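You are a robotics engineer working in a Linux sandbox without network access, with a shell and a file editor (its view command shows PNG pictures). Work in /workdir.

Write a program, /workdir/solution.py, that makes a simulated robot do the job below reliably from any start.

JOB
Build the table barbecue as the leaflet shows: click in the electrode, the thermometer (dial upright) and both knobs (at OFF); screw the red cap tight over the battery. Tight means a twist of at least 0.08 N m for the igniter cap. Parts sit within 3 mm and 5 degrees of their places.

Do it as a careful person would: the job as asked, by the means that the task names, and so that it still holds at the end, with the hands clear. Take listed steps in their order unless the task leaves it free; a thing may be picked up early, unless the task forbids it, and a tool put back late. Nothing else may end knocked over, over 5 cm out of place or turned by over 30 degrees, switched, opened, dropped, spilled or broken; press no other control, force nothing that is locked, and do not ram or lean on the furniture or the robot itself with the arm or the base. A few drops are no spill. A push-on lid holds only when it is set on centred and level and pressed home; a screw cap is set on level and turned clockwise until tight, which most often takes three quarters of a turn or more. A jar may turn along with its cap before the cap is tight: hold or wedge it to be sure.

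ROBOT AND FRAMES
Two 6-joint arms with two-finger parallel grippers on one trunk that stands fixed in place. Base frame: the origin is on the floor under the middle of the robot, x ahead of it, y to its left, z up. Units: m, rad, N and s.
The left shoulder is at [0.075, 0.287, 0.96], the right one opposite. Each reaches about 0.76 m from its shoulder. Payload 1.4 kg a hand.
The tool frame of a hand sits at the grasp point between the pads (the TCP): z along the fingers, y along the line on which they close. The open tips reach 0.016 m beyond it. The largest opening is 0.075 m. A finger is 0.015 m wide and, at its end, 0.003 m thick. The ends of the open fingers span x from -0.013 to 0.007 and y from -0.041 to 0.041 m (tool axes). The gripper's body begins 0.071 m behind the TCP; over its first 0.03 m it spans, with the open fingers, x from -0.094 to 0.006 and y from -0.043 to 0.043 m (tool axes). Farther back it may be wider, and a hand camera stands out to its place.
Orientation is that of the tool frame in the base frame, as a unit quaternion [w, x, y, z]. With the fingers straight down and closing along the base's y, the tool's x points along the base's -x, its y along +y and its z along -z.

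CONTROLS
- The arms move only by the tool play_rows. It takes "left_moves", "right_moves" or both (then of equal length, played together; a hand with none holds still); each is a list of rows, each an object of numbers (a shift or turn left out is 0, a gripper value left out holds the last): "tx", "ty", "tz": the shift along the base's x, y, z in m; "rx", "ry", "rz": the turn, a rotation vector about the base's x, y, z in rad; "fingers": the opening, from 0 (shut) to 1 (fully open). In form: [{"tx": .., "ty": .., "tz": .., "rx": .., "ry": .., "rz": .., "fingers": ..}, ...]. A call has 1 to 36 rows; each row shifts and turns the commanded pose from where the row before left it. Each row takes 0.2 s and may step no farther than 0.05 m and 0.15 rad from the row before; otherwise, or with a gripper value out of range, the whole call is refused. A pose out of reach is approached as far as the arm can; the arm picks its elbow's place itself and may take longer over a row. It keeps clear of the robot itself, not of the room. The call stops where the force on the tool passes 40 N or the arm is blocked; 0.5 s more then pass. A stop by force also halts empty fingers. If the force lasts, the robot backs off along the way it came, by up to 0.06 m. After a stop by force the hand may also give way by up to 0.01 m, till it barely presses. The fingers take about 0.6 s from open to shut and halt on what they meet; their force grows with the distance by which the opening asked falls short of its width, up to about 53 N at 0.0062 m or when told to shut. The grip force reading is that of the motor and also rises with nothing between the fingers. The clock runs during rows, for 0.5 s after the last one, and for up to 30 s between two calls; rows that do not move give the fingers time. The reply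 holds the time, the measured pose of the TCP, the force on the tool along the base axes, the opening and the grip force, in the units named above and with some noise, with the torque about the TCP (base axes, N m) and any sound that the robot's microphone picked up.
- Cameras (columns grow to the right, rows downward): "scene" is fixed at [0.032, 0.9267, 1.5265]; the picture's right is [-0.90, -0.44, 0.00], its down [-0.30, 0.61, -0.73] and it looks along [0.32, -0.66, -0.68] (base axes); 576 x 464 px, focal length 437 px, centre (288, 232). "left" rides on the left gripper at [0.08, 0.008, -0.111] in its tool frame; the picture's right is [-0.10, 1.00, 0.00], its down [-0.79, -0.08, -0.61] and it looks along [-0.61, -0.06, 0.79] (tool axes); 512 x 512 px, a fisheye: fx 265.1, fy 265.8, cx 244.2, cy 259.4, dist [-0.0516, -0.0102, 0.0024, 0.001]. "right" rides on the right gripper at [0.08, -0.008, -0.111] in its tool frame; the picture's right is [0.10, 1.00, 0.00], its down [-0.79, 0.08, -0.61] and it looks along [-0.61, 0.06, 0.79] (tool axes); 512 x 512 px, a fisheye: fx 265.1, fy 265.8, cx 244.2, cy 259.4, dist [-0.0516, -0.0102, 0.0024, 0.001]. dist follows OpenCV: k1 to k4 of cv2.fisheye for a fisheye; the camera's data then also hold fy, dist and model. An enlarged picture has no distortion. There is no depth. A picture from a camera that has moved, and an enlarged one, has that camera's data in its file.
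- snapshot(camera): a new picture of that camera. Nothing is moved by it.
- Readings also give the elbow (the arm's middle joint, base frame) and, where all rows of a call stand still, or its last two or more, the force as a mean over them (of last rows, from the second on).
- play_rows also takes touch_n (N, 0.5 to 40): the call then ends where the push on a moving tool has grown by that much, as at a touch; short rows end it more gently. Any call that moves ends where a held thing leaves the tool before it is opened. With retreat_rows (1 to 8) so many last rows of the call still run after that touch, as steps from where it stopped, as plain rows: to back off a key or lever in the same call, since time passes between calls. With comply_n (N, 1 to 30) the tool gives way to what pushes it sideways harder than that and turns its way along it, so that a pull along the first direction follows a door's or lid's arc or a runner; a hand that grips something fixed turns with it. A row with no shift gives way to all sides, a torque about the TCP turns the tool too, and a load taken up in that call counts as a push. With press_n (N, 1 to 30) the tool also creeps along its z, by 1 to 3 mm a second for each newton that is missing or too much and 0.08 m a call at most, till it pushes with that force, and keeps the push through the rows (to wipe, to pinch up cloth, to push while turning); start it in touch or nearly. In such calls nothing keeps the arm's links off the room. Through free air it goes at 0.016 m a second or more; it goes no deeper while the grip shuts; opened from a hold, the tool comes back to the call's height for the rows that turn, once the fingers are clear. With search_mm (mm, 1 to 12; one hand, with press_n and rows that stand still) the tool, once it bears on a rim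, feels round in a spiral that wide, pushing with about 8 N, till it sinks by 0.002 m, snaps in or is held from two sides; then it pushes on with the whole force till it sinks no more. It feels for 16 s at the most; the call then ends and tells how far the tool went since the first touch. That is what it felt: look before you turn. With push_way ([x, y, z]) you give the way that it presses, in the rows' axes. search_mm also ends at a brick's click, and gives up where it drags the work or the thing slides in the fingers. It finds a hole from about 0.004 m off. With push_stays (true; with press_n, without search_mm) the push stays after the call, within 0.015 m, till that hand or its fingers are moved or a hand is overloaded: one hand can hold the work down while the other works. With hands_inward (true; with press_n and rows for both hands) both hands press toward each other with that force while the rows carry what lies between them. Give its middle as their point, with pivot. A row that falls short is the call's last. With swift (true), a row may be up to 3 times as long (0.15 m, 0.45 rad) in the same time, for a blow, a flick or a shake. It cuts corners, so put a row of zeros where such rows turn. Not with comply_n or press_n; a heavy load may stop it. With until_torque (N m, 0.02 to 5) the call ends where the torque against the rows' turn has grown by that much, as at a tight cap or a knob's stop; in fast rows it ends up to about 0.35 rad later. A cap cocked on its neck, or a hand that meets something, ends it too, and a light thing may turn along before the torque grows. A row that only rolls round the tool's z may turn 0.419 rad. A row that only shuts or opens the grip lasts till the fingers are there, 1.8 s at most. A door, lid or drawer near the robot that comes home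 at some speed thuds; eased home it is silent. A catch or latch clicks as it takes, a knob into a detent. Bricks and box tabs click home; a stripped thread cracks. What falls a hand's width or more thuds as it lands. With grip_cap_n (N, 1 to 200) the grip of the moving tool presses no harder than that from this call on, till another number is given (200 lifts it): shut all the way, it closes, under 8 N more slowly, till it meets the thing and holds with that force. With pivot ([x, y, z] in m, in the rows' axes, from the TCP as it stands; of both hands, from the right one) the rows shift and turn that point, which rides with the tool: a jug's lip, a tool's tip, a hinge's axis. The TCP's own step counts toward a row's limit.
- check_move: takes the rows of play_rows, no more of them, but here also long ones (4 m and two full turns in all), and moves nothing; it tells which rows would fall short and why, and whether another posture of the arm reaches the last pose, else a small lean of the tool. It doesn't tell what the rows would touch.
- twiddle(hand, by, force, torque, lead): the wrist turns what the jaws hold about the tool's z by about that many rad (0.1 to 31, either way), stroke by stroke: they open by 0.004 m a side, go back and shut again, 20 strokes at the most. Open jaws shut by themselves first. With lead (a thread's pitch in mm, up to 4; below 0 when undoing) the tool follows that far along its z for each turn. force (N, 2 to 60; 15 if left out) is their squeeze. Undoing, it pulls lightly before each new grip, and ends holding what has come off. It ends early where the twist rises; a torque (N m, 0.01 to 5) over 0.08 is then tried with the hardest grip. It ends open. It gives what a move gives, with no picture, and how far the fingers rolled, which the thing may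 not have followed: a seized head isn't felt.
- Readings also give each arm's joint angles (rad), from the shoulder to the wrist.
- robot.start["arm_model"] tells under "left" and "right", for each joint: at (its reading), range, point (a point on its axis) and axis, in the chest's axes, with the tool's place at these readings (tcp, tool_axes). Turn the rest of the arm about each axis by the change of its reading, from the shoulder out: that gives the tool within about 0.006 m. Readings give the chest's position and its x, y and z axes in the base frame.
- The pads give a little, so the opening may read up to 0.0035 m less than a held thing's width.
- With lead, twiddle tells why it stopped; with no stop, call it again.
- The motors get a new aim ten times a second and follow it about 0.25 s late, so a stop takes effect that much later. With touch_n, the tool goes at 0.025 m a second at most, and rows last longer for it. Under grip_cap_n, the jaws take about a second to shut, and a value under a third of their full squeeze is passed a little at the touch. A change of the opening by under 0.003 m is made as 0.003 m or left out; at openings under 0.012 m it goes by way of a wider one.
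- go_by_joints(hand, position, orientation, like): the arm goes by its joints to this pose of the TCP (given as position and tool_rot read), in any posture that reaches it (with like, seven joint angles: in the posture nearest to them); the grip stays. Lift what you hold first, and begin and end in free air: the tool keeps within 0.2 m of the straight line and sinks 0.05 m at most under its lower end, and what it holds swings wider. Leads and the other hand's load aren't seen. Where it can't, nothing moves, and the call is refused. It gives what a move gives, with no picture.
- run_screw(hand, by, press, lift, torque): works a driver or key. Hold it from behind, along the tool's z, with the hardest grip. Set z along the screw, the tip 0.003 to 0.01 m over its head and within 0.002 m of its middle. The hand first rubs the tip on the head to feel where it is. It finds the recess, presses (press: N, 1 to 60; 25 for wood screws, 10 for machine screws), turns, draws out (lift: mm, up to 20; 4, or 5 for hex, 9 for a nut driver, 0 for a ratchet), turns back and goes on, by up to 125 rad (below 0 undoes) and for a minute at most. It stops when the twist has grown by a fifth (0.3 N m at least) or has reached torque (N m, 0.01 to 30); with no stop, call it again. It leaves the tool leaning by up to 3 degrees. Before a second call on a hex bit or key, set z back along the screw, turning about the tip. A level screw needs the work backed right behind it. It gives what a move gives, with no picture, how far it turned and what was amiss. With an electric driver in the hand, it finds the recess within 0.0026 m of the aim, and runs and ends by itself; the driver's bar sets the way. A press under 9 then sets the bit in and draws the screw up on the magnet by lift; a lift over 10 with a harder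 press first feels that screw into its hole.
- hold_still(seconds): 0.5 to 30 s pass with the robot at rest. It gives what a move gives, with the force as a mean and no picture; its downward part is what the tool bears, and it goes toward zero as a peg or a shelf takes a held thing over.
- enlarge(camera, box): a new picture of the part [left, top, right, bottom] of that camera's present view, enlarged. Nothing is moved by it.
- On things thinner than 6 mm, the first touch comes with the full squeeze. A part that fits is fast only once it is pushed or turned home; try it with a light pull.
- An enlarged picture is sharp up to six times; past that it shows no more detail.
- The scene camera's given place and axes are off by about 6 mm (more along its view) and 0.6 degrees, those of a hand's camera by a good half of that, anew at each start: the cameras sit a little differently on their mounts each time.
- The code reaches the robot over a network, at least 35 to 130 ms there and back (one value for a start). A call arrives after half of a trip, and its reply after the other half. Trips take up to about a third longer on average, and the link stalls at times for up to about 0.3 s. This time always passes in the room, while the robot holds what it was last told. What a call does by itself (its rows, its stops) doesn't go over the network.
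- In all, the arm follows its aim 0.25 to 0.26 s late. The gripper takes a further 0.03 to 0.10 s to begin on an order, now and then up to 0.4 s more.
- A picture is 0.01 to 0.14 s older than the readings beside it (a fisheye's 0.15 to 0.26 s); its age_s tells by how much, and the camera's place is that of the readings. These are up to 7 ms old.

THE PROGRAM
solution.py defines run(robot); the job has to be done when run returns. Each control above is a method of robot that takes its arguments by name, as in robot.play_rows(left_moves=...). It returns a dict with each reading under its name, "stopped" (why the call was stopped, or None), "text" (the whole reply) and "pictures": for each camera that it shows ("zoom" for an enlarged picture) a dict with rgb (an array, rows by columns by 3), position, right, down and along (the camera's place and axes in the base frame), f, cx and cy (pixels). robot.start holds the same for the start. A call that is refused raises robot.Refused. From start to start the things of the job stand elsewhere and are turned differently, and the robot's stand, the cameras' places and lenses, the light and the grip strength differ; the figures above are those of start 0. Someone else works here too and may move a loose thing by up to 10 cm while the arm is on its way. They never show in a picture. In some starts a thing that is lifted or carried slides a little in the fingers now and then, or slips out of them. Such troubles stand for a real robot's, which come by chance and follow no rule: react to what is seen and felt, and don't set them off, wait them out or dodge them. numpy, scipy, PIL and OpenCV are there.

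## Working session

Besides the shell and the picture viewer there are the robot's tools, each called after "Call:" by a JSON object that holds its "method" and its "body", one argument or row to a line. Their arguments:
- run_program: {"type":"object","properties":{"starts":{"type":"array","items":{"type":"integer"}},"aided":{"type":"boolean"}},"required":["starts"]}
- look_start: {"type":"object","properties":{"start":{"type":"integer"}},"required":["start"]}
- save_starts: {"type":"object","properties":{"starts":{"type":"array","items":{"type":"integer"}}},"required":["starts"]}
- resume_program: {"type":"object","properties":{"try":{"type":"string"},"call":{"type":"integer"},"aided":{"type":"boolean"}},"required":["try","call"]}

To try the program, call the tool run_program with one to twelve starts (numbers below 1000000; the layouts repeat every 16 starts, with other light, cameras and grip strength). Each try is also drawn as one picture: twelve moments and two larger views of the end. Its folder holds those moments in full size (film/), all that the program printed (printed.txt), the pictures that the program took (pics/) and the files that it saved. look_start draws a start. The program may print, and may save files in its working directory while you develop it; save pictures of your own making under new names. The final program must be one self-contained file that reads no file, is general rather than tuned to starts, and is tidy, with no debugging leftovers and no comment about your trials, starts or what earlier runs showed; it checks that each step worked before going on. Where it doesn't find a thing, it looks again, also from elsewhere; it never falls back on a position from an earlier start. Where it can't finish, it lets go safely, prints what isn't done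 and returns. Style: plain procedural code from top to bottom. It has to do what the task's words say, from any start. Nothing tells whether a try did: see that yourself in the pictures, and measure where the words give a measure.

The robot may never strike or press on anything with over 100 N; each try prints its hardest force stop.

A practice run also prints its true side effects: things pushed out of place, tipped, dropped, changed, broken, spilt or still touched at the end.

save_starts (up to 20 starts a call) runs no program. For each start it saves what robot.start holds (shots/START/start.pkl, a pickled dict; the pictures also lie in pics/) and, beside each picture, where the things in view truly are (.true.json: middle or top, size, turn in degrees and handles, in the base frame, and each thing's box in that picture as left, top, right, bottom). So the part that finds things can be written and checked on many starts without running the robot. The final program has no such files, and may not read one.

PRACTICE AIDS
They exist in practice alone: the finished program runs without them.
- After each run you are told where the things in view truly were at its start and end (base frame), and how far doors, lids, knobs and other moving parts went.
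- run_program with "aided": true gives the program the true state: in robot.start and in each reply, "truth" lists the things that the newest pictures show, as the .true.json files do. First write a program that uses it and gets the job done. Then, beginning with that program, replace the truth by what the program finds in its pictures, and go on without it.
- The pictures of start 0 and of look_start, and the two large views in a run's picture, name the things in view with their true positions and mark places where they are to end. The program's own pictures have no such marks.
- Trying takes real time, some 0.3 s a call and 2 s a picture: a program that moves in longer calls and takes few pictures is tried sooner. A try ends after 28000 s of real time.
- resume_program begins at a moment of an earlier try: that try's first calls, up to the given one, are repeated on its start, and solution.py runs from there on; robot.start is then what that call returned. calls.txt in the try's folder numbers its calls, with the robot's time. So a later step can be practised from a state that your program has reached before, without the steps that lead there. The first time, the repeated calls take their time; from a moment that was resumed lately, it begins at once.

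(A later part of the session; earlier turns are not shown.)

```bash
cd /workdir && cat src/i_find.py
```

```text
# ---------------------------------------------------------------- finding things by their colours

# how each paint differs from the table in lightness, two tints and busyness: the mean, then the spread
LOOKS = {"table": (0, 0, 0, -4.2, 0.22, 0.025, 0.035, 0.8), "green": (-0.4, -0.38, 0, -3.7, 0.35, 0.12, 0.08, 1),
         "grey": (-0.35, -0.03, 0.1, -3.5, 0.35, 0.03, 0.04, 0.9), "steel": (0.05, 0.04, -0.05, -2.6, 0.38, 0.08, 0.16, 0.8),
         "brass": (-0.6, 0.45, -1.4, -2.6, 0.3, 0.15, 0.45, 0.8), "black": (-0.7, -0.03, 0.08, -2.3, 0.3, 0.08, 0.07, 0.8),
         "iron": (-0.55, 0, 0.03, -2.2, 0.3, 0.03, 0.035, 0.55), "shade": (-0.7, 0, 0.03, -2.2, 0.35, 0.03, 0.04, 0.6),
         "white": (0.25, 0.04, -0.04, -2.3, 0.2, 0.035, 0.06, 0.6),
         "red": (-0.4, 1.4, -0.75, -3, 0.35, 0.45, 0.3, 0.9), "blue": (-0.6, -0.3, 0.65, -2.2, 0.35, 0.22, 0.4, 0.6),
         "brown": (-0.55, 0.2, -0.38, -3.1, 0.25, 0.08, 0.13, 0.9), "wood": (-0.3, 0.34, -0.42, -3.4, 0.25, 0.08, 0.1, 0.8),
         "beech": (-0.25, 0.42, -0.8, -3.6, 0.35, 0.1, 0.18, 0.9), "hand": (-0.8, 0.03, 0, -4, 0.3, 0.04, 0.07, 0.7),
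         "lime": (-0.3, -0.7, -0.25, -2.1, 0.35, 0.3, 0.2, 0.6), "paper": (0.2, 0.02, -0.05, -3, 0.3, 0.06, 0.08, 1)}
STOCK = {"firebox": 1, "hood": 1, "grate": 2, "tent": 3, "rack": 1, "burner": 2, "cup": 1, "thermometer": 1, "knob": 2,
         "cap": 1, "battery": 1, "electrode": 1}
MERITS = {"stand": 0.42, "firebox": 0.7, "hood": 0.75, "rack": 0.6, "cup": 0.55, "thermometer": 0.6}
VIEWS = [("left", -0.26, 0, 0), ("left", -0.24, -0.03, -0.9), ("left", -0.38, -0.12, -0.4), ("left", -0.38, 0.28, 0),
         ("left", -0.19, 0.3, 0), ("right", -0.26, -0.05, 0.3), ("right", -0.38, -0.22, 0), ("right", -0.19, -0.27, 0),
         ("right", -0.38, -0.4, 0), ("right", -0.14, -0.4, 0)]
MARKS = {"knob": (MM * np.array([(0, y, 23.7) for y in range(3, 13)]), ["white"] * 10),
         "thermometer": (MM * np.array([rot_z(a) @ (r, 0, 36) for r, a in [(r, -2.4) for r in range(4, 14)]
                                        + [(15, a) for a in np.linspace(0.85, 1.43, 10)]]), ["red"] * 10 + ["lime"] * 10)}
LOST = {}
CELL = 0.003
IN_RACK = 0.006
OVERHEAD = ((0.01, 0.01, 1), (0.7, 0, 1), (-0.7, 0, 1), (0, 0.7, 1), (0, -0.7, 1))
ON_TABLE = doubt(4, 1, 0.2, 3)
WANDERS = {"firebox": doubt(1.5, 0, 0, 0.7), "stand": doubt(1.5, 0, 0, 0.7), "thermometer": doubt(4, 2, 3, 3)}


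def note_table_tone(lens, points):
    """Judges the tones of the bare table from these points of it, some of which may lie under things not yet found."""
    camera = lens["hand"] + " camera"
    pixels = project(lens, carry(inverse(where(camera)), points))
    pixels = pixels[sample(in_the_open(lens).astype(np.uint8), pixels[None])[0] * in_picture(lens, pixels) > 0]
    if len(pixels) > 150:
        found = sample(picture_tones(lens), pixels[None, ::1 + len(pixels) // 500])[0]
        odds = likelihoods(found[None] - found[:, None], ("table", "grey", "green"))
        plain = found[norm(found[:, 1:] - found[np.log(odds.sum(0) + 10).sum(1).argmax(), 1:]) < 0.04]
        NODES[camera]["tone"] = np.r_[np.percentile(plain[:, 0], 65), np.median(plain[:, 1:], 0)]


def likelihoods(marks, paints):
    looks = np.array([LOOKS[name] for name in paints], np.float32).reshape(-1, 2, 4)[..., :marks.shape[-1]]
    return np.array([(1 + np.square((marks - mean) / spread).sum(-1) / 6) ** -5 / spread.prod() for mean, spread in looks])


def paint_odds(lens):
    """For each paint, how much each pixel speaks for it (up to 1) or against it (down to -1)."""
    if "odds" not in lens:
        marks = picture_tones(lens) - NODES[lens["hand"] + " camera"]["tone"].astype(np.float32)
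        if "box" not in lens:
            slope = np.hypot(*np.gradient(marks[..., 0]))
            marks = np.dstack([marks, np.log(cv2.GaussianBlur(slope, (0, 0), 1.5) + 0.004)])
        likely = likelihoods(marks, PAINTS)
        lens["odds"] = np.clip(np.log(likely / (likely.mean(0) + 0.3 * likely[0])) / 2 + 0.3, -1, 1)
        lens["odds"][PAINT_NUMBER["steel"]] *= 0.4
    return lens["odds"]


def in_the_open(lens, *apart):
    """Marks the pixels that no known thing covers."""
    height, width = lens["rgb"].shape[:2]
    covered = np.zeros((height, width), np.uint8)
    for mesh, T in in_the_way(*apart):
        corners = carry(inverse(where(lens["hand"] + " camera")) @ T, mesh["points"])[mesh["faces"]]
        rims = np.concatenate([np.linspace(corners[:, k], corners[:, (k + 1) % 4], 5, False, axis=1) for k in range(4)], 1)
        for rim in project(lens, rims[(corners[..., 2] > 0.005).all(1)]):
            cv2.fillPoly(covered, [np.clip(rim, -3000, 3000).astype(np.int32)], 1)
    pixels = np.stack(np.meshgrid(np.arange(width), np.arange(height)), -1)
    return in_picture(lens, pixels) & (cv2.dilate(covered, np.ones((7, 7), np.uint8)) == 0)


def poses_on_table(kind_name):
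    """The thermometer may also stand on its stem, on the table or in the rack."""
    return list(KINDS[kind_name]["rests"]) + [np.eye(4), shift(0, 0, IN_RACK)] * (kind_name == "thermometer")


@functools.cache
def surface_dots(kind_name, rest, eyes):
    """Dots with their paints on what shows of a thing from these places; dots with their directions on its edges."""
    mesh, T = KINDS[kind_name]["mesh"], poses_on_table(kind_name)[rest]
    points = carry(T, mesh["points"])
    pick, dots, paints = np.random.default_rng(0), [], []
    for eye in np.array(eyes):
        directions = unit(pick.uniform(points.min(0), points.max(0), (600 // len(eyes), 3)) - eye)
        depth, paint, _, body = first_hits(directions, [(mesh, shift(*-eye) @ T)])
        dots.append((eye + directions * depth[:, None])[body == 0])
        paints.append(paint[body == 0])
    dots, paints = np.vstack(dots), np.concatenate(paints)
    count = int(np.clip(np.ptp(points, axis=0).max() * 1000, 40, 120))
    some = pick.permutation(len(dots))[:count]
    above = pose(rot_x(np.pi), eyes[0])
    edges = edge_points(dict(f=2000, cx=9000, cy=9000, rgb=np.empty((18000, 18000, 0))), mesh, inverse(above) @ T, [], 2)
    few = slice(0, None, 1 + len(edges["P"]) // count)
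    return dots[some], paints[some], carry(above, edges["P"][few]), -np.arctan2(*edges["across"][few].T[::-1])


def likely_poses(kind_name, lens, area, yaws, most):
    """For the places within the span of these points that look most like a kind of thing, its likeliest poses."""
    facts, C = KINDS[kind_name], where(lens["hand"] + " camera")
    size = norm(np.ptp(facts["mesh"]["points"], axis=0))
    cell = max(CELL, size / 70)
    rim = int(norm(facts["mesh"]["points"][:, :2]).max() / cell + 0.02 / cell)
    xs, ys = (np.arange(area[:, k].min() - rim * cell, area[:, k].max() + rim * cell, cell) for k in (0, 1))
    plane = np.stack(np.meshgrid(xs, ys, [table_height()], indexing="ij"), -1)[:, :, 0]
    bare = in_the_open(lens, {"firebox": "stand", "hood": "stand", "thermometer": "rack"}.get(kind_name))
    if kind_name == "stand":
        bare &= cv2.blur(paint_odds(lens)[PAINT_NUMBER["green"]], (21, 21)) < 0.3
    down, right = np.gradient(picture_tones(lens), axis=(0, 1))
    slopes = cv2.GaussianBlur(np.dstack([(right * right).sum(2), (right * down).sum(2), (down * down).sum(2)]), (0, 0),
                              0.5 * cell * lens["f"] / norm(C[:3, 3] - area.mean(0)))

    @functools.cache
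    def level_view(level):
        """Where a level of the space over the table is in the picture, whether it shows, and how its edges run."""
        pixels = project(lens, carry(inverse(C), plane + 2 * cell * level * UP))
        shows = sample(bare.astype(np.float32), pixels) * (within_table(plane) > -0.01 if things("stand") else 1)
        x, y = map(unit, np.gradient(pixels, axis=(0, 1)))
        M = sample(slopes, pixels)[..., [[0, 1], [1, 2]]]
        xx, xy, yy = (np.einsum("...i,...ij,...j", a, M, b) for a, b in ((x, x), (x, y), (y, y)))
        return pixels, shows.astype(np.float32), (shows * (xx - yy + 2j * xy) / (xx + yy + 0.0004)).astype(np.complex64)

    @functools.cache
    def layer(level, paint):
        return sample(paint_odds(lens)[paint], level_view(level)[0]) * level_view(level)[1]

    def mean_over(dots, yaw, values):
        cells = np.rint(dots @ rot_z(yaw).T / (cell, cell, 2 * cell)).astype(int) + (rim, rim, 0)
        return sum(values(n, k, np.s_[i:i + len(xs) - 2 * rim, j:j + len(ys) - 2 * rim])
                   for n, (i, j, k) in enumerate(cells.tolist())) / len(dots)

    eyes = (tuple(C[:3, 3] - area.mean(0)),) if kind_name == "stand" else OVERHEAD
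    poses, maps = [], []
    for rest, T in enumerate(poses_on_table(kind_name)):
        dots, paints, edges, across = surface_dots(kind_name, rest, eyes)
        repeats = (ROUND if kind_name == "knob" else facts["turns"]) if abs(T[2, 2]) > 0.9 else 1
        for yaw in yaws[:len(yaws) // repeats]:
            twice = np.exp(-2j * (across + yaw)).astype(np.complex64)
            colour = mean_over(dots, yaw, lambda n, k, part: layer(k, paints[n])[part])
            lines = mean_over(edges, yaw, lambda n, k, part: level_view(k)[2][part] * twice[n]).real
            shown = mean_over(dots[::4], yaw, lambda n, k, part: level_view(k)[1][part])
            poses.append(spin(yaw) @ T)
            maps.append((colour + lines) / (1 + np.maximum(shown, 0.5) * 3) * 2)
    maps, plane, found = np.array(maps), plane[rim:-rim, rim:-rim], []
    maps[:, cKDTree(area).query(plane)[0] > 0.015] = -1
    for _ in range(most):
        top = maps.max()
        near = norm(plane - plane[np.unravel_index(maps.argmax(), maps.shape)[1:]]) < max(0.025, size / 3)
        local, group = maps[:, near], []
        while len(group) < 5 and local.max() > max(0.4 * top, 0.15):
            k, place = np.unravel_index(local.argmax(), local.shape)
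            group.append(shift(*plane[near][place]) @ poses[k])
            local[[norm(step_to(poses[k], T)[3:]) < 0.6 for T in poses]] = -1
        found += [group] * bool(group)
        maps[:, near] = -1
    return found


def colour_match(name, lens, T):
    """How well a thing at this pose suits the picture's colours, how bare the table is about it, and what share shows."""
    back, mesh = inverse(where(lens["hand"] + " camera")), kind_of(name)["mesh"]
    outline = project(lens, carry(back @ T, mesh["points"]))
    margin = 0.009 * lens["f"] / norm((back @ T)[:3, 3])
    pixels = np.stack(np.meshgrid(*np.linspace(outline.min(0) - margin, outline.max(0) + margin, 60).T), -1).reshape(-1, 2)
    directions = rays(lens, pixels)
    depth, paint, _, body = first_hits(directions, [(mesh, back @ T)])
    shows = in_picture(lens, pixels)
    shows &= first_hits(directions, [(m, back @ S) for m, S in in_the_way(name)])[0] > depth - 2 * MM
    own = shows & (body == 0)
    if own.sum() < 20:
        return -1.0, -1.0, 0.0
    away = cKDTree(pixels[body == 0]).query(pixels)[0]
    ring = shows & (away > 0.4 * margin) & (away < margin)
    column, row = pixels[shows].astype(int).T
    odds = np.zeros(len(pixels))
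    odds[shows] = paint_odds(lens)[paint[shows], row, column]
    return (np.average(odds[own], weights=np.bincount(paint[own])[paint[own]] ** -0.6), odds[ring].sum() / (ring.sum() + 10),
            own.sum() / (body == 0).sum())


def turned_to_marks(name, lens, T):
    """The pose of a round thing when it is turned about its axis to where its marks are seen."""
    dots, paints = MARKS[NODES[name]["kind"]]
    poses = np.array([T @ spin(a) for a in np.arange(0, 360, 3) * DEG])
    pixels = project(lens, carry(inverse(where(lens["hand"] + " camera")) @ poses, dots))
    odds = [sample(cv2.GaussianBlur(paint_odds(lens)[PAINT_NUMBER[paint]], (0, 0), 1.5), pixels[:, np.equal(paints, paint)])
            for paint in set(paints)]
    return poses[np.hstack(odds).mean(1).argmax()]


def weigh_pose(name, kind_name, lens, guess, T):
    """Enters a thing at a guessed pose on the table, on trial, and fits it to the picture from T; the merit tells how
    much it looks like it."""
    camera = lens["hand"] + " camera"
    leaning = 3.0 if kind_name == "thermometer" else 0.05
    set_node(name, "table", inverse(where("table")) @ guess, doubt(40, 0.3 + leaning / 4, leaning, 30), kind=kind_name,
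             wander=WANDERS.get(kind_name, ON_TABLE), seat=None)
    slant = np.diag([0, 0, 1, 1, 1, 0]) @ lever(T[:3, 3] - where("table")[:3, 3]) @ spread_against("table", camera)
    size = norm(np.ptp(kind_of(name)["mesh"]["points"], axis=0))
    spread = np.c_[slant, doubt(2 + 12 * size, 0.5 + leaning / 4, leaning, 4), mesh_error(name, camera)]
    spread = root_of(spread @ spread.T)
    result = sight(name, lens, T, spread, 12 if norm(slant[3]) > DEG else 3, 0.62)
    if kind_name in MARKS and "box" in lens:
        T = turned_to_marks(name, lens, result["T"])
        NODES[name]["T"] = NODES[name]["T"] @ inverse(result["T"]) @ T
        result = sight(name, lens, T, 0.5 * spread + np.outer(np.r_[0, 0, 0, T[:3, 2]], np.r_[0, 0, 0, T[:3, 2]]) * 2 * DEG, 1)
    colour, bare, shown = colour_match(name, lens, result["T"])
    merit = (result["score"] + 0.4 * colour + 0.3 * min(bare, 0)) * (shown > np.interp(size, (0.15, 0.25), (0.8, 0.55)))
    return dict(result, colour=colour, bare=bare, shown=shown, guess=guess, entered=NODES[name]["T"], merit=merit)


def forget(name):
    NODES[name].pop("kind", None)
    NODES[name]["parent"] = "table"


def lose(name):
    """Gives up what was known of a thing, but for the place about which to look for it."""
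    LOST[name] = middle_of(name) * (1, 1, 0) + (table_height() + 0.02) * UP
    forget(name)


def find_one(name, kind_name, lens, places):
    """Enters a thing at the first of these places where it bears a closer look."""
    camera = lens["hand"] + " camera"
    for guesses in places:
        results = sorted((weigh_pose(name, kind_name, lens, T, T) for T in guesses), key=lambda result: -result["merit"])
        best = results[0]
        REPORT(name, lens, best)
        if best["merit"] > 0.48 and kind_name not in ("stand", "firebox", "hood"):
            view = picture(lens["hand"], carry(best["T"], kind_of(name)["mesh"]["points"]))
            best = max((weigh_pose(name, kind_name, view, result["guess"], result["T"]) for result in results
                        if result["merit"] > best["merit"] - 0.3), key=lambda result: result["merit"])
            REPORT(name, view, best)
        if best["merit"] > MERITS.get(kind_name, 0.65) and best["score"] > np.interp(best["colour"], (0.3, 0.5), (0.48, 0.4)):
            NODES[name]["T"] = best["entered"]
            take_fit(name, camera, best, mesh_error(name, camera))
            return True
        forget(name)
    return False


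def find_in(lens, kind_name, area, yaws=np.arange(0, 360, 10) * DEG):
    """Enters the things of one kind that are missing and show in this picture."""
    for name in names_of(kind_name):
        if name not in things():
            places = likely_poses(kind_name, lens, area, yaws, 3)
            if kind_name == "thermometer" and things("rack") and share_in_view("rack", lens) > 0.3:
                places.insert(0, [where("rack") @ shift(0, y, IN_RACK) for y in (-0.03, 0.03)])
            if not find_one(name, kind_name, lens, places):
                return


def names_of(kind_name):
    count = STOCK.get(kind_name, 1)
    return [kind_name] if count == 1 else [f"{kind_name} {k + 1}" for k in range(count)]


def missing():
    return [name for kind_name in STOCK for name in names_of(kind_name) if name not in things()]


def table_points():
    grid = np.stack(np.meshgrid(*np.linspace(TABLETOP[0, :2], TABLETOP[-1, :2], 80).T, [0]), -1).reshape(-1, 3)
    return carry(where("stand"), grid)


def find_stand():
    """The leaflet's stand marks the table's place, and with it the wall's and the cupboard's."""
    ahead = np.stack(np.meshgrid(np.linspace(0.25, 1, 75), np.linspace(-0.3, 0.7, 50), [table_height()]), -1).reshape(-1, 3)
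    for hand in HANDS[::-1]:
        travel(hand, PARKED[hand], False)
        lens = dict(RIG["robot"].snapshot(camera="scene")["pictures"]["scene"], hand="scene")
        set_node("scene camera", None, camera_pose(lens), doubt(7, 7, 0.6, 0.6))
        note_table_tone(lens, ahead[ahead[:, 0] < 0.6])
        if "tone" in NODES["scene camera"]:
            find_in(lens, "stand", ahead[ahead[:, 0] > 0.45], np.arange(-15, 16, 5) * DEG)
        if things("stand"):
            return loosen("stand", doubt(12, 0, 0, 0.5))
    raise Trouble("the table is not to be seen")


def table_in_view(hand):
    points = table_points()
    return points[unit(points - where(hand + " camera")[:3, 3]) @ where(hand)[:3, :3] @ GAZE > 0.72]


def find_firebox_anew(lens):
    """What is known of the firebox is given up only if it is clearly seen elsewhere."""
    node, cov = dict(NODES["firebox"]), BELIEF["cov"].copy()
    forget("firebox")
    find_in(lens, "firebox", table_in_view(lens["hand"]))
    if not things("firebox"):
        NODES["firebox"], BELIEF["cov"] = node, cov


def look_about(hand):
    """Takes a wide picture and checks what is known against it; a loose thing that is not in its place is lost."""
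    lens, camera = picture(hand), hand + " camera"
    if take_bearings(lens) is False and calibrated(hand):
        find_firebox_anew(lens)
    for name in things(*STOCK, "stand") * calibrated(hand):
        offset = carry(inverse(where(camera)), middle_of(name))
        if name == "stand":
            observe(name, lens, least=0.55)
        elif NODES[name]["parent"] == "table" and name != "firebox" and norm(offset) < 0.36 and unit(offset)[2] > 0.68:
            if share_in_view(name, lens) > 0.6 and observe(name, lens, tries=3) is False and not look_closely(name, hand):
                lose(name)
    return lens


def scan(hand):
    """Looks about and searches the middle of the picture for what is missing."""
    lens, camera = look_about(hand), hand + " camera"
    if not load_of(hand):
        find_own_fingers(hand, lens)
    note_table_tone(lens, table_points())
    for kind_name in STOCK:
        points = table_in_view(hand)
        if len(points) and "tone" in NODES[camera] and (kind_name == "firebox" or calibrated(hand)):
            find_in(lens, kind_name, points)


def scan_from(hand, point, turn):
    try:
        travel(hand, view_of(hand, point, turn))
    except Trouble:
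        return
    scan(hand)


def survey(rounds, wanted):
    """Looks over the table from a set of places, turned anew in each round, till the things wanted are found."""
    for extra in rounds:
        for hand, x, y, turn in VIEWS:
            if extra and not set(missing()) & set(wanted):
                return
            scan_from(hand, carry(where("stand"), np.array([x - extra / 20, y, 0.03])), turn + extra)


def search(wanted):
    """Looks for what has gone from its place: about that place first, then, if it is wanted now, all over the table."""
    RIG["surveyed"] = False
    for name, point in list(LOST.items()):
        hand = HANDS[int(point[1] < -0.03)]
        for turn, nearer in ((0, 0), (0.6, 0.05), (-0.6, -0.05)):
            if name in missing():
                scan_from(hand, point - (nearer, 0, 0), turn)
    LOST.clear()
    survey((0.2, -0.3, 0.7), wanted)
    RIG["surveyed"] = True
```

```bash
cd /workdir && cat src/j_plan.py src/k_handle.py
```

```text
# ---------------------------------------------------------------- choosing hands and grips

NEVER = 1e3
REGRIP = 2.0


def seating(places, gate, home, twist, press=0, drop=0, rolls=()):
    """Where a part goes in its host's frame (mm); the height over that at which it is lined up and the height under
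    which it has found its way in; how exactly it has to be turned; the force that clicks it home; how far it falls when
    it is let go, and by how much it may be rolled then."""
    return dict(seats=[shift(*np.array(place) * MM) for place in places], gate=gate * MM, home=home * MM,
                twist=twist * DEG, press=press, drop=drop * MM, rolls=np.array(rolls) * DEG)


SEATS = {
    "electrode": seating([(-52, 0, 39.3)], 13.5, 5.5, 3, press=20),
    "cup": seating([(0, 1.1, 29.5)], 12, 4, 0.7),
    "burner": seating([(80, 0, 41), (-80, 0, 41)], 14, 4, 0.5, rolls=(-10, -7, 7, 10)),
    "tent": seating([(0, 0, 72), (80, 0, 72), (-80, 0, 72)], 29, 4, 0.5, rolls=(-10, -7, 7, 10)),
    "grate": seating([(-63, 0, 97.5), (63, 0, 97.5)], 24, 4, 0.4),
    "knob": seating([(-80, -122, 95.5), (80, -122, 95.5)], 17.5, 7, 0.8, press=20),
    "battery": seating([(0, -122, 60)], 38.5, 22, 3, drop=5),
    "cap": seating([(0, -122, 95)], 21, 8, 3),
    "hood": seating([(0, 0, 108)], 15, 4, 0.5),
    "thermometer": seating([(0, -38, 45)], 28, 20, 1, press=20),
}


def rule_of(name):
    return SEATS[NODES[name]["kind"]]


def host_of(name):
    return "hood" if name == "thermometer" else "firebox"


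def alike(facts, T):
    """The poses in which a thing has the same shape as in T; a round thing on its side keeps its y axis level."""
    if facts["turns"] == ROUND and abs(T[2, 2]) < 0.9:
        level = np.arctan2(T[2, 1], T[2, 0])
        return np.array([T @ spin(level), T @ spin(level + np.pi)])
    return np.array([T @ spin(2 * np.pi * k / facts["turns"]) for k in range(facts["turns"])])


def lift_at(T):
    """How far a thing at this pose is raised straight up before it travels."""
    x, y, z = carry(inverse(where("firebox")), T[:3, 3])
    return max(0.13 - z, 0.035 * (z > 0.12), 0.02) if abs(x) < 0.13 and abs(y) < 0.085 else 0.03


def reach_costs(tools, lift):
    """For each hand, what it costs to hold its tool at each of these poses and lifted from it."""
    costs = []
    for hand in HANDS:
        low, high = joints_for(hand, tools), joints_for(hand, raised(tools, lift))
        room = np.minimum(arm_room(hand, low), arm_room(hand, high))
        cost = np.where(room > 0.05, (np.maximum(0.25 - room, 0) / 0.14) ** 2, NEVER)
        fine = cost < NEVER
        if fine.any():
            dots = forearm_points(hand, high[fine])
            cost[fine] += crowding(clearance(dots, room_bodies(), 0.05) - 0.012, 0.03)
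            cost[fine] += 3 * (clearance(dots[:, :3] + 0.1 * UP, room_bodies()) < 0.005)
        costs.append(cost)
    return np.array(costs)


def crowding(room, plenty):
    return np.where(room > 0.6 * MM, 3 * (np.maximum(plenty - room, 0) / plenty) ** 2, NEVER)


def hand_crowding(tools, gap, bodies):
    """What it costs to have the hand at these poses, or a little over them, among these bodies."""
    dots = hand_at(gap)["shell"]["dots"]
    steps = np.array([tools, raised(tools, 0.012)])
    tips = dots[:, 2] > -0.03
    return (crowding(clearance(carry(steps, dots[tips]), bodies, 4 * MM).min(0), 4 * MM)
            + crowding(clearance(carry(steps, dots[~tips]), bodies, 10 * MM).min(0) - MM, 9 * MM))


def hold_costs(ways, widths, poses, bodies=None):
    """What it costs each hand to hold a thing in each way at each pose; without bodies, only the table is minded."""
    tools, floor = poses[None] @ ways[:, None], min(table_height(), poses[0, 2, 3])
    costs = np.zeros((2,) + tools.shape[:2])
    for width in np.unique(widths):
        same = widths == width
        hull = hand_at(width + 7 * MM)["hull"]
        heights = tools[same][..., 2, :3] @ hull.T + tools[same][..., 2, 3:] - floor
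        costs[:, same] = np.where(heights.min(-1) > 0.5 * MM,
                                  crowding(heights[..., hull[:, 2] < -0.03].min(-1) - MM, 9 * MM), NEVER)
        worth = same[:, None] & (costs[0] < NEVER)
        costs[:, worth] += reach_costs(tools[worth], lift_at(poses[0]))
        worth &= costs.min(0) < NEVER
        if bodies is not None and worth.any():
            costs[:, worth] += hand_crowding(tools[worth], width + 7 * MM, bodies)
    return costs


def spare_spots(name, most=6, apart=0.045):
    """Free poses where a thing can be set down for a new grip, as (host, pose in it, price)."""
    facts = kind_of(name)
    grid = np.array([(x, y, 0) for x in np.arange(0.24, 0.56, 0.025) for y in np.arange(-0.22, 0.6, 0.025)])
    grid = grid[within_table(grid) > 0.01]
    favourite = (0.4, 0.5, 0) if name == "hood" else (0.36, 0, 0)
    bodies, spots, dots = obstacles(name), [], facts["shell"]["dots"][::3]
    for rest in facts["rests"]:
        if rest[2, 2] < -0.9:
            continue
        for yaw in np.arange(0, 360 / facts["turns"] if rest[2, 2] > 0.9 else 360, 15) * DEG:
            poses = np.array([shift(*point) @ spin(yaw) @ rest for point in grid])
            points = carry(where("table") @ poses, dots)
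            inside = within_table(points).min(1)
            room = np.minimum(clearance(points, bodies, 0.04), inside + 0.025)
            price = 2 * (1 - room / 0.04) ** 2 + (norm(grid - favourite) / 0.25) ** 2 + NEVER * (room < 0.01)
            for _ in range(most):
                best = price.argmin()
                if price[best] < NEVER:
                    spots.append(("table", poses[best], price[best]))
                price = np.where(norm(grid - grid[best]) < apart, NEVER, price)
    if name == "electrode":
        spots += [("firebox", shift(x * MM, -0.13, 0.095), 0.0) for x in (-108, -45, 45, 108)]
    return spots


def seat_stop(name, seat, ways, widths, bodies):
    """The poses in which a part can be let go at its seat, and what it costs to hold it there in each way."""
    facts, rule, host = kind_of(name), rule_of(name), host_of(name)
    poses = alike(facts, raised(seat, rule["drop"]))
    costs = hold_costs(ways, widths, where(host) @ poses, bodies)
    for roll in rule["rolls"] if costs.min() > 2 * REGRIP else ():
        rolled = alike(facts, raised(seat @ pose(rot_y(roll)), facts["shell"]["high"][0] * abs(roll)))
        poses = np.vstack([poses, rolled])
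        costs = np.dstack([costs, hold_costs(ways, widths, where(host) @ rolled, bodies) + (roll / 0.1) ** 2])
    if name == "cap":
        costs[:, tilt_of(ways) < np.pi - 4 * DEG] = NEVER
    return dict(host=host, poses=poses, costs=costs, price=0.0, exact=True)


def present_way(name):
    """The way in which a thing is held, drawn back a little: it may drop that far when it is let go."""
    return inverse(NODES[name]["T"])[None] @ shift(0, 0, -3 * MM)


def plan_move(name, seat):
    """Chooses the hand, the way to hold the thing and where to take it: to its seat, or to a spot for a new grip."""
    facts, held, bodies = kind_of(name), holder_of(name), obstacles(name)
    ways, points, widths, own = facts["tools"], facts["points"], facts["widths"], facts["costs"] + facts["shunned"]
    if held:
        node = NODES[name]
        ways, points = np.vstack([ways, present_way(name)]), np.vstack([points, node["point"]])
        widths, own = np.r_[widths, node["width"]], np.c_[own, [NEVER, NEVER]]
        starts, first = where(name)[None], np.full((2, len(ways), 1), NEVER)
        first[HANDS.index(held), -1] = 0
    else:
        starts = alike(facts, where(name))
        first = hold_costs(ways, widths, starts, bodies) + own[..., None]
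    stops = [seat_stop(name, seat, ways, widths, bodies)]

    def best_way():
        """The cheapest chain of grips: its cost, its first hand and way, and its stops."""
        at = np.array([stop["costs"].min(2).ravel() for stop in stops])
        onward = np.r_[0, np.full(len(stops) - 1, NEVER)]
        for _ in range(2 * (len(stops) > 1)):
            leaving = at + own.ravel() + (at + onward[:, None]).min(0)
            onward[1:] = leaving.min(1)[1:] + [stop["price"] + REGRIP for stop in stops[1:]]
        total = at + onward[:, None] + first.min(2).ravel()
        stop, grip = np.unravel_index(total.argmin(), total.shape)
        chain = [stop]
        while chain[-1] and len(chain) < 3:
            chain.append((at + onward[:, None])[:, leaving[chain[-1]].argmin()].argmin())
        return total.min(), divmod(grip, len(ways)), [stops[k] for k in chain]

    cost, (side, way), chain = best_way()
    if cost > REGRIP + 1 and first.min() < NEVER and stops[0]["costs"].min() < NEVER:
        for host, T, price in spare_spots(name):
            poses = alike(facts, T)
            stops.append(dict(host=host, poses=poses, costs=hold_costs(ways, widths, where(host) @ poses), price=price,
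                              exact=False))
        for _ in range(80):
            cost, (side, way), chain = best_way()
            if cost >= NEVER or all(stop["exact"] for stop in chain):
                break
            for stop in chain:
                if not stop["exact"]:
                    stop.update(exact=True, costs=hold_costs(ways, widths, where(stop["host"]) @ stop["poses"], bodies))
    turns, seated = inverse(where(name)) @ starts, chain[0] is stops[0]
    ends = chain[0]["poses"][None] @ inverse(turns)[:, None]
    pairs = first[side, way][:, None] + chain[0]["costs"][side, way]
    if seated and name == "thermometer":
        pairs += 2 * np.arccos(np.clip(ends[..., 0, 0], -1, 1)) ** 0.5
    start, end = np.unravel_index(pairs.argmin(), pairs.shape)
    return dict(hand=HANDS[side], tool=turns[start] @ ways[way], point=carry(turns[start], points[way]), width=widths[way],
                way=way, cost=cost, cramped=first.min(), host=chain[0]["host"], pose=ends[start, end], seated=seated)


def plan_rest(name):
    """The host and the pose in it of the handiest free spot for a held thing; the one that it came from may do."""
    node, side = NODES[name], HANDS.index(holder_of(name))
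    way, width = present_way(name), np.array([node["width"]])
    turns = [spin(a) for a in np.linspace(0, 2 * np.pi, kind_of(name)["turns"], False)]
    spots = [(host, T @ turn, price) for host, T, price in spare_spots(name, 40, 0.02) for turn in turns] + node["origin"]
    poses = np.array([where(host) @ T for host, T, _ in spots])
    prices = np.array([price for _, _, price in spots])
    some = np.argsort(hold_costs(way, width, poses)[side, 0] + prices)[:400]
    costs = hold_costs(way, width, poses[some], obstacles(name))[side, 0] + prices[some]
    if costs.min() >= NEVER:
        raise Trouble("there is no place to set it down")
    return spots[some[costs.argmin()]][:2]


def plan_push(name):
    """How the shut fingers, leaning over a thing, can slide it sideways to where it is easier to take."""
    facts, bodies, best = kind_of(name), obstacles(name), dict(cost=NEVER)
    beside = [((-facts["shell"]["high"][0] / MM - 11, 0, 6), 0)]
    ways, _, widths, own = map(np.array, zip(*[way for lean in (15, 25) for way in grips(beside, ACROSS, LEANS, 4, -7, -lean)]))
    for side, far in itertools.product((0, np.pi), (0.015, 0.025)):
        start = where(name) @ spin(side)
        end, turn = start @ shift(far + 0.006, 0, 0), spin(side)
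        after = end @ shift(-0.006, 0, 0) @ turn
        dots = carry(after, facts["shell"]["dots"])
        if clearance(dots, bodies) > 0.004 and within_table(dots).min() > 0:
            costs = (hold_costs(ways, widths, start[None], bodies + [(facts["shell"], where(name))])
                     + hold_costs(ways, widths, end[None], bodies))[..., 0] / 2 + own
            cost = 0.2 * costs.min() + 20 * far + (hold_costs(facts["tools"], facts["widths"], alike(facts, after), bodies)
                                                   + facts["costs"][:, None]).min()
            if costs.min() < NEVER / 2 and cost < best["cost"]:
                hand, way = np.unravel_index(costs.argmin(), costs.shape)
                best = dict(cost=cost, hand=HANDS[hand], tools=[turn @ shift(x, 0, 0) @ ways[way] for x in (0, far + 0.006)],
                            move=turn @ shift(far, 0, 0) @ turn)
    return best


# ---------------------------------------------------------------- taking and laying down

SEATED = doubt(1, 1, 1, 1)


def look_at(name, hand):
    """A wide picture for the surroundings and the thing; whether it is where it is believed to be."""
    lens = picture(hand)
    take_bearings(lens)
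    return observe(name, lens)


def look_closely(name, hand):
    return observe(name, picture(hand, corners_of(name)))


def opening_for(name, plan):
    """The widest opening, up to the usual one, that the neighbours leave room for."""
    tools, bodies = (where(name) @ plan["tool"])[None], obstacles(name)
    gaps = plan["width"] + np.linspace(kind_of(name)["slack"], 7 * MM, 4)
    return gaps[np.argmin([hand_crowding(tools, gap, bodies)[0] + 0.15 * k for k, gap in enumerate(gaps)])]


def way_out(hand, T, lift, gap, name):
    """Two poses that lead from T into the open: a little up, then up and aside if there is more room that way."""
    dots, bodies = hand_at(gap)["shell"]["dots"], obstacles(name)
    if holder_of(name):
        dots = np.vstack([dots, carry(NODES[name]["T"], kind_of(name)["shell"]["dots"][::2])])
    first = raised(T, min(lift, 0.02 if holder_of(name) else 0.012))
    asides = [(0, 0)] + [(r * np.cos(a), r * np.sin(a)) for r in (0.008, 0.018) for a in np.arange(8) * np.pi / 4]
    ends = np.array([shift(x, y, lift) @ T for x, y in asides])
    room = np.minimum(clearance(carry(ends, dots), bodies, 0.012), clearance(carry((first + ends) / 2, dots), bodies, 0.012))
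    reach = np.minimum(arm_room(hand, joints_for(hand, ends)), 0.1)
    return first, ends[np.argmax(room + 0.2 * reach - 0.25 * norm(np.array(asides)))]


def confirm(name, hand):
    if not any([look_at(name, hand), look_closely(name, hand)]):
        lose(name)
        raise Trouble("it is not where it was")


def grasp(name, plan):
    hand, gap = plan["hand"], opening_for(name, plan)
    pad = carry(inverse(plan["tool"]), plan["point"])[None]

    def approach():
        T = where(name) @ plan["tool"]
        return (T,) + way_out(hand, T, lift_at(where(name)), gap, name)

    travel(hand, approach()[2], gap=gap)
    confirm(name, hand)
    home_in(hand, approach()[2], pad, 2.5 * MM, tries=3)
    glide(hand, approach()[1], 0.2, wait=2)
    look_closely(name, hand)
    T, low, high = approach()
    home_in(hand, low, pad, 1.2 * MM, 3 * DEG, 2 * DEG, 3)
    lower(hand, T, pad, 0.004)
    shut_on(name, hand, plan)


def shut_on(name, hand, plan):
    set_fingers(hand, 0, kind_of(name)["squeeze"])
    if abs(ARMS[hand]["gap"] - plan["width"]) > 5 * MM:
        loosen(name, NODES[name]["wander"])
        raise Trouble("the fingers missed it")
    note_grip(name, hand, plan)


def take(name, plan):
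    hand = plan["hand"]
    grasp(name, plan)
    for T in way_out(hand, where(hand), lift_at(where(name)), ARMS[hand]["gap"], name):
        glide(hand, T, 0.25, wait=2)
    check_load(name, picture(hand, corners_of(name)))


def find_marks(name):
    """Turns what is believed of a round thing in the hand about its axis, to where its marks are seen."""
    node, lens = NODES[name], picture(holder_of(name), corners_of(name))
    check_load(name, lens)
    turn = inverse(where(name)) @ turned_to_marks(name, lens, where(name))
    if abs(yaw_of(turn)) > 5 * DEG:
        node.update(T=node["T"] @ turn, point=carry(inverse(turn), node["point"]))
    loosen(name, np.r_[0, 0, 0, node["T"][:3, 2] * 3 * DEG][:, None])
    observe(name, lens)


def note_grip(name, hand, plan):
    """The jaws centre and square what they hold; it can still slide and turn between the pads."""
    T = inverse(where(hand)) @ where(name)
    point = carry(T, plan["point"]) * (1, 0, 1)
    R = rot(np.cross(T[:3, :3] @ plan["tool"][:3, 1], (0, 1, 0))) @ T[:3, :3]
    T = pose(R, point - R @ plan["point"])
    arm = lever(T[:3, 3] - point)
    NODES[name]["origin"] = [("table", NODES[name]["T"], 1.0)] * (NODES[name]["parent"] == "table")
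    set_node(name, hand, T, arm @ np.diag([MM, 0.5 * MM, MM, 1.5 * DEG, 2 * DEG, 1.5 * DEG]), point=plan["point"], seat=None,
             width=plan["width"], wander=arm @ np.diag([2 * MM, 0.3 * MM, 2 * MM, DEG, 4 * DEG, DEG]))


def check_load(name, lens):
    hand = holder_of(name)
    if ARMS[hand]["gap"] < NODES[name]["width"] - 6 * MM:
        raise Trouble("it slipped out")
    if observe(name, lens) is False and not observe(name, lens, boldness=3, tries=9, least=0.35):
        raise Trouble("it has shifted in the fingers")


def let_go(name, hand, host, slack):
    if holder_of(name):
        reparent(name, host)
    set_fingers(hand, NODES[name]["width"] + slack)
    loosen(name, SEATED)
    NODES[name]["wander"] = 2 * SEATED
    for T in way_out(hand, where(hand), lift_at(where(name)), ARMS[hand]["gap"], name):
        glide(hand, T, 0.15, wait=2)


def tool_for(name, host, seat, height):
    """The tool's pose that holds the thing this high over a seat in the host's frame."""
    return raised(where(host) @ seat, height) @ inverse(NODES[name]["T"])


def set_down(name, host, seat):
    """Stands the held thing on a flat place."""
    hand = holder_of(name)
    travel(hand, tool_for(name, host, seat, 0.03))
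    lens = picture(hand)
    take_bearings(lens)
    check_load(name, lens)
    foot = NODES[name]["T"][None, :3, 3]
    home_in(hand, tool_for(name, host, seat, 0.03), foot, 3 * MM, tries=2)
    glide(hand, tool_for(name, host, seat, 0.007), 0.2, wait=2)
    lower(hand, tool_for(name, host, seat, -0.008), foot, 0.002)
    let_go(name, hand, host, 9 * MM)
    T = NODES[name]["T"]
    T = pose(rot(np.cross(T[:3, :3] @ seat[2, :3], UP)) @ T[:3, :3], (T[0, 3], T[1, 3], seat[2, 3]))
    set_node(name, host, T, doubt(3, 0.1, 0.1, 3), wander=WANDERS.get(name, ON_TABLE))
    confirm(name, hand)


def push_aside(name, push):
    hand, tip = push["hand"], np.array([(0, 0, 0.014)])
    travel(hand, raised(where(name) @ push["tools"][0], 0.04), gap=0.0)
    confirm(name, hand)
    start, end = where(name) @ push["tools"]
    home_in(hand, raised(start, 0.04), tip, 2 * MM, tries=3)
    glide(hand, raised(start, 0.012), 0.2, wait=2)
    lower(hand, start, tip, 0.004)
    glide(hand, end, 0.08, wait=2)
    set_node(name, "table", NODES[name]["T"] @ push["move"], doubt(4, 0.1, 0.1, 5))
    glide(hand, raised(nudge(end, 0.2 * step_to(end, start)), 0.04), 0.2, wait=2)
    look_at(name, hand)


# ---------------------------------------------------------------- putting in

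PROBES = MM * np.array([(0, 0), (0, 0), (0, 1), (0, -1), (1.3, 0), (-1.3, 0), (2.5, 0), (-2.5, 0)])


def look_at_seat(name, seat, closely=True):
    """Looks at the held part and at what it goes into; tells whether that was in its place."""
    hand, host = holder_of(name), host_of(name)
    lens = picture(hand)
    seen = take_bearings(lens) if host == "firebox" else observe(host, lens, least=0.38)
    if closely and kind_of(name)["shell"]["high"][1] < 0.03:
        lens = picture(hand, corners_of(name))
    check_load(name, lens)
    return seen


def line_up(name, seat, height, tolerance, lean):
    """Looks and corrects in turn until the held part is over its seat."""
    hand, twist = holder_of(name), rule_of(name)["twist"]
    for turn in range(4):
        look_at_seat(name, seat, closely=turn == 0)
        aim, foot = tool_for(name, host_of(name), seat, height), NODES[name]["T"][None, :3, 3]
        if home_in(hand, aim, foot, tolerance * (1 + turn / 5), lean, twist, 3):
            return


def seat_error(name, seat):
    return step_to(seat, inverse(where(host_of(name))) @ where(name))


def feed_in(name, seat):
    """Lowers the held part into its seat; where it comes to rest on a rim, it is lifted and tried a little aside,
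    first of all away from the end that the rim has held up."""
    hand, host, rule = holder_of(name), host_of(name), rule_of(name)
    lift = max(lift_at(where(host) @ seat), rule["gate"] + 0.008)
    travel(hand, tool_for(name, host, seat, lift))
    if look_at_seat(name, seat, False) is False and host == "firebox":
        raise Trouble("the firebox is not where it was")
    line_up(name, seat, lift, 2 * MM, 1.2 * DEG)
    glide(hand, tool_for(name, host, seat, rule["gate"] + MM), 0.2, wait=2)
    across, away = (inverse(where(host)) @ where(hand))[:2, 1], np.zeros(2)
    for ahead, aside in PROBES:
        tried = shift(*away + aside * across + ahead * across[::-1] * (1, -1), 0) @ seat
        line_up(name, tried, rule["gate"], 0.65 * MM, 2.5 * DEG)
        foot = NODES[name]["T"][None, :3, 3]
        lower(hand, tool_for(name, host, tried, 0 if rule["drop"] or name == "cap" else -4 * MM), foot)
        look_at_seat(name, seat)
        height, lean = seat_error(name, seat)[2], np.cross(seat_error(name, seat)[3:], UP)[:2]
        if height < rule["home"]:
            return
        away = 0.8 * MM * unit(lean) * (norm(lean) > 4 * DEG)
        if height < rule["gate"] - 7 * MM:
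            glide(hand, raised(where(hand), rule["gate"] + 5 * MM - height), 0.1)
            glide(hand, tool_for(name, host, seat, rule["gate"] + MM), 0.1)
        else:
            shove(hand, foot, max(rule["gate"] - height, 3 * MM) * UP)
    raise Trouble("it does not go in")


def press_home(name, seat):
    hand, force = holder_of(name), rule_of(name)["press"]
    for push in (force, 1.5 * force):
        RIG["heard"] = ""
        play(hand, [{}] * 15, press_n=push, push_way=[0, 0, -1])
        play(hand, [{}] * 6, press_n=1, push_way=[0, 0, -1])
        if "snap" in RIG["heard"]:
            return
        look_at_seat(name, seat)
    if seat_error(name, seat)[2] > 1.5 * MM:
        raise Trouble("it does not click")
```

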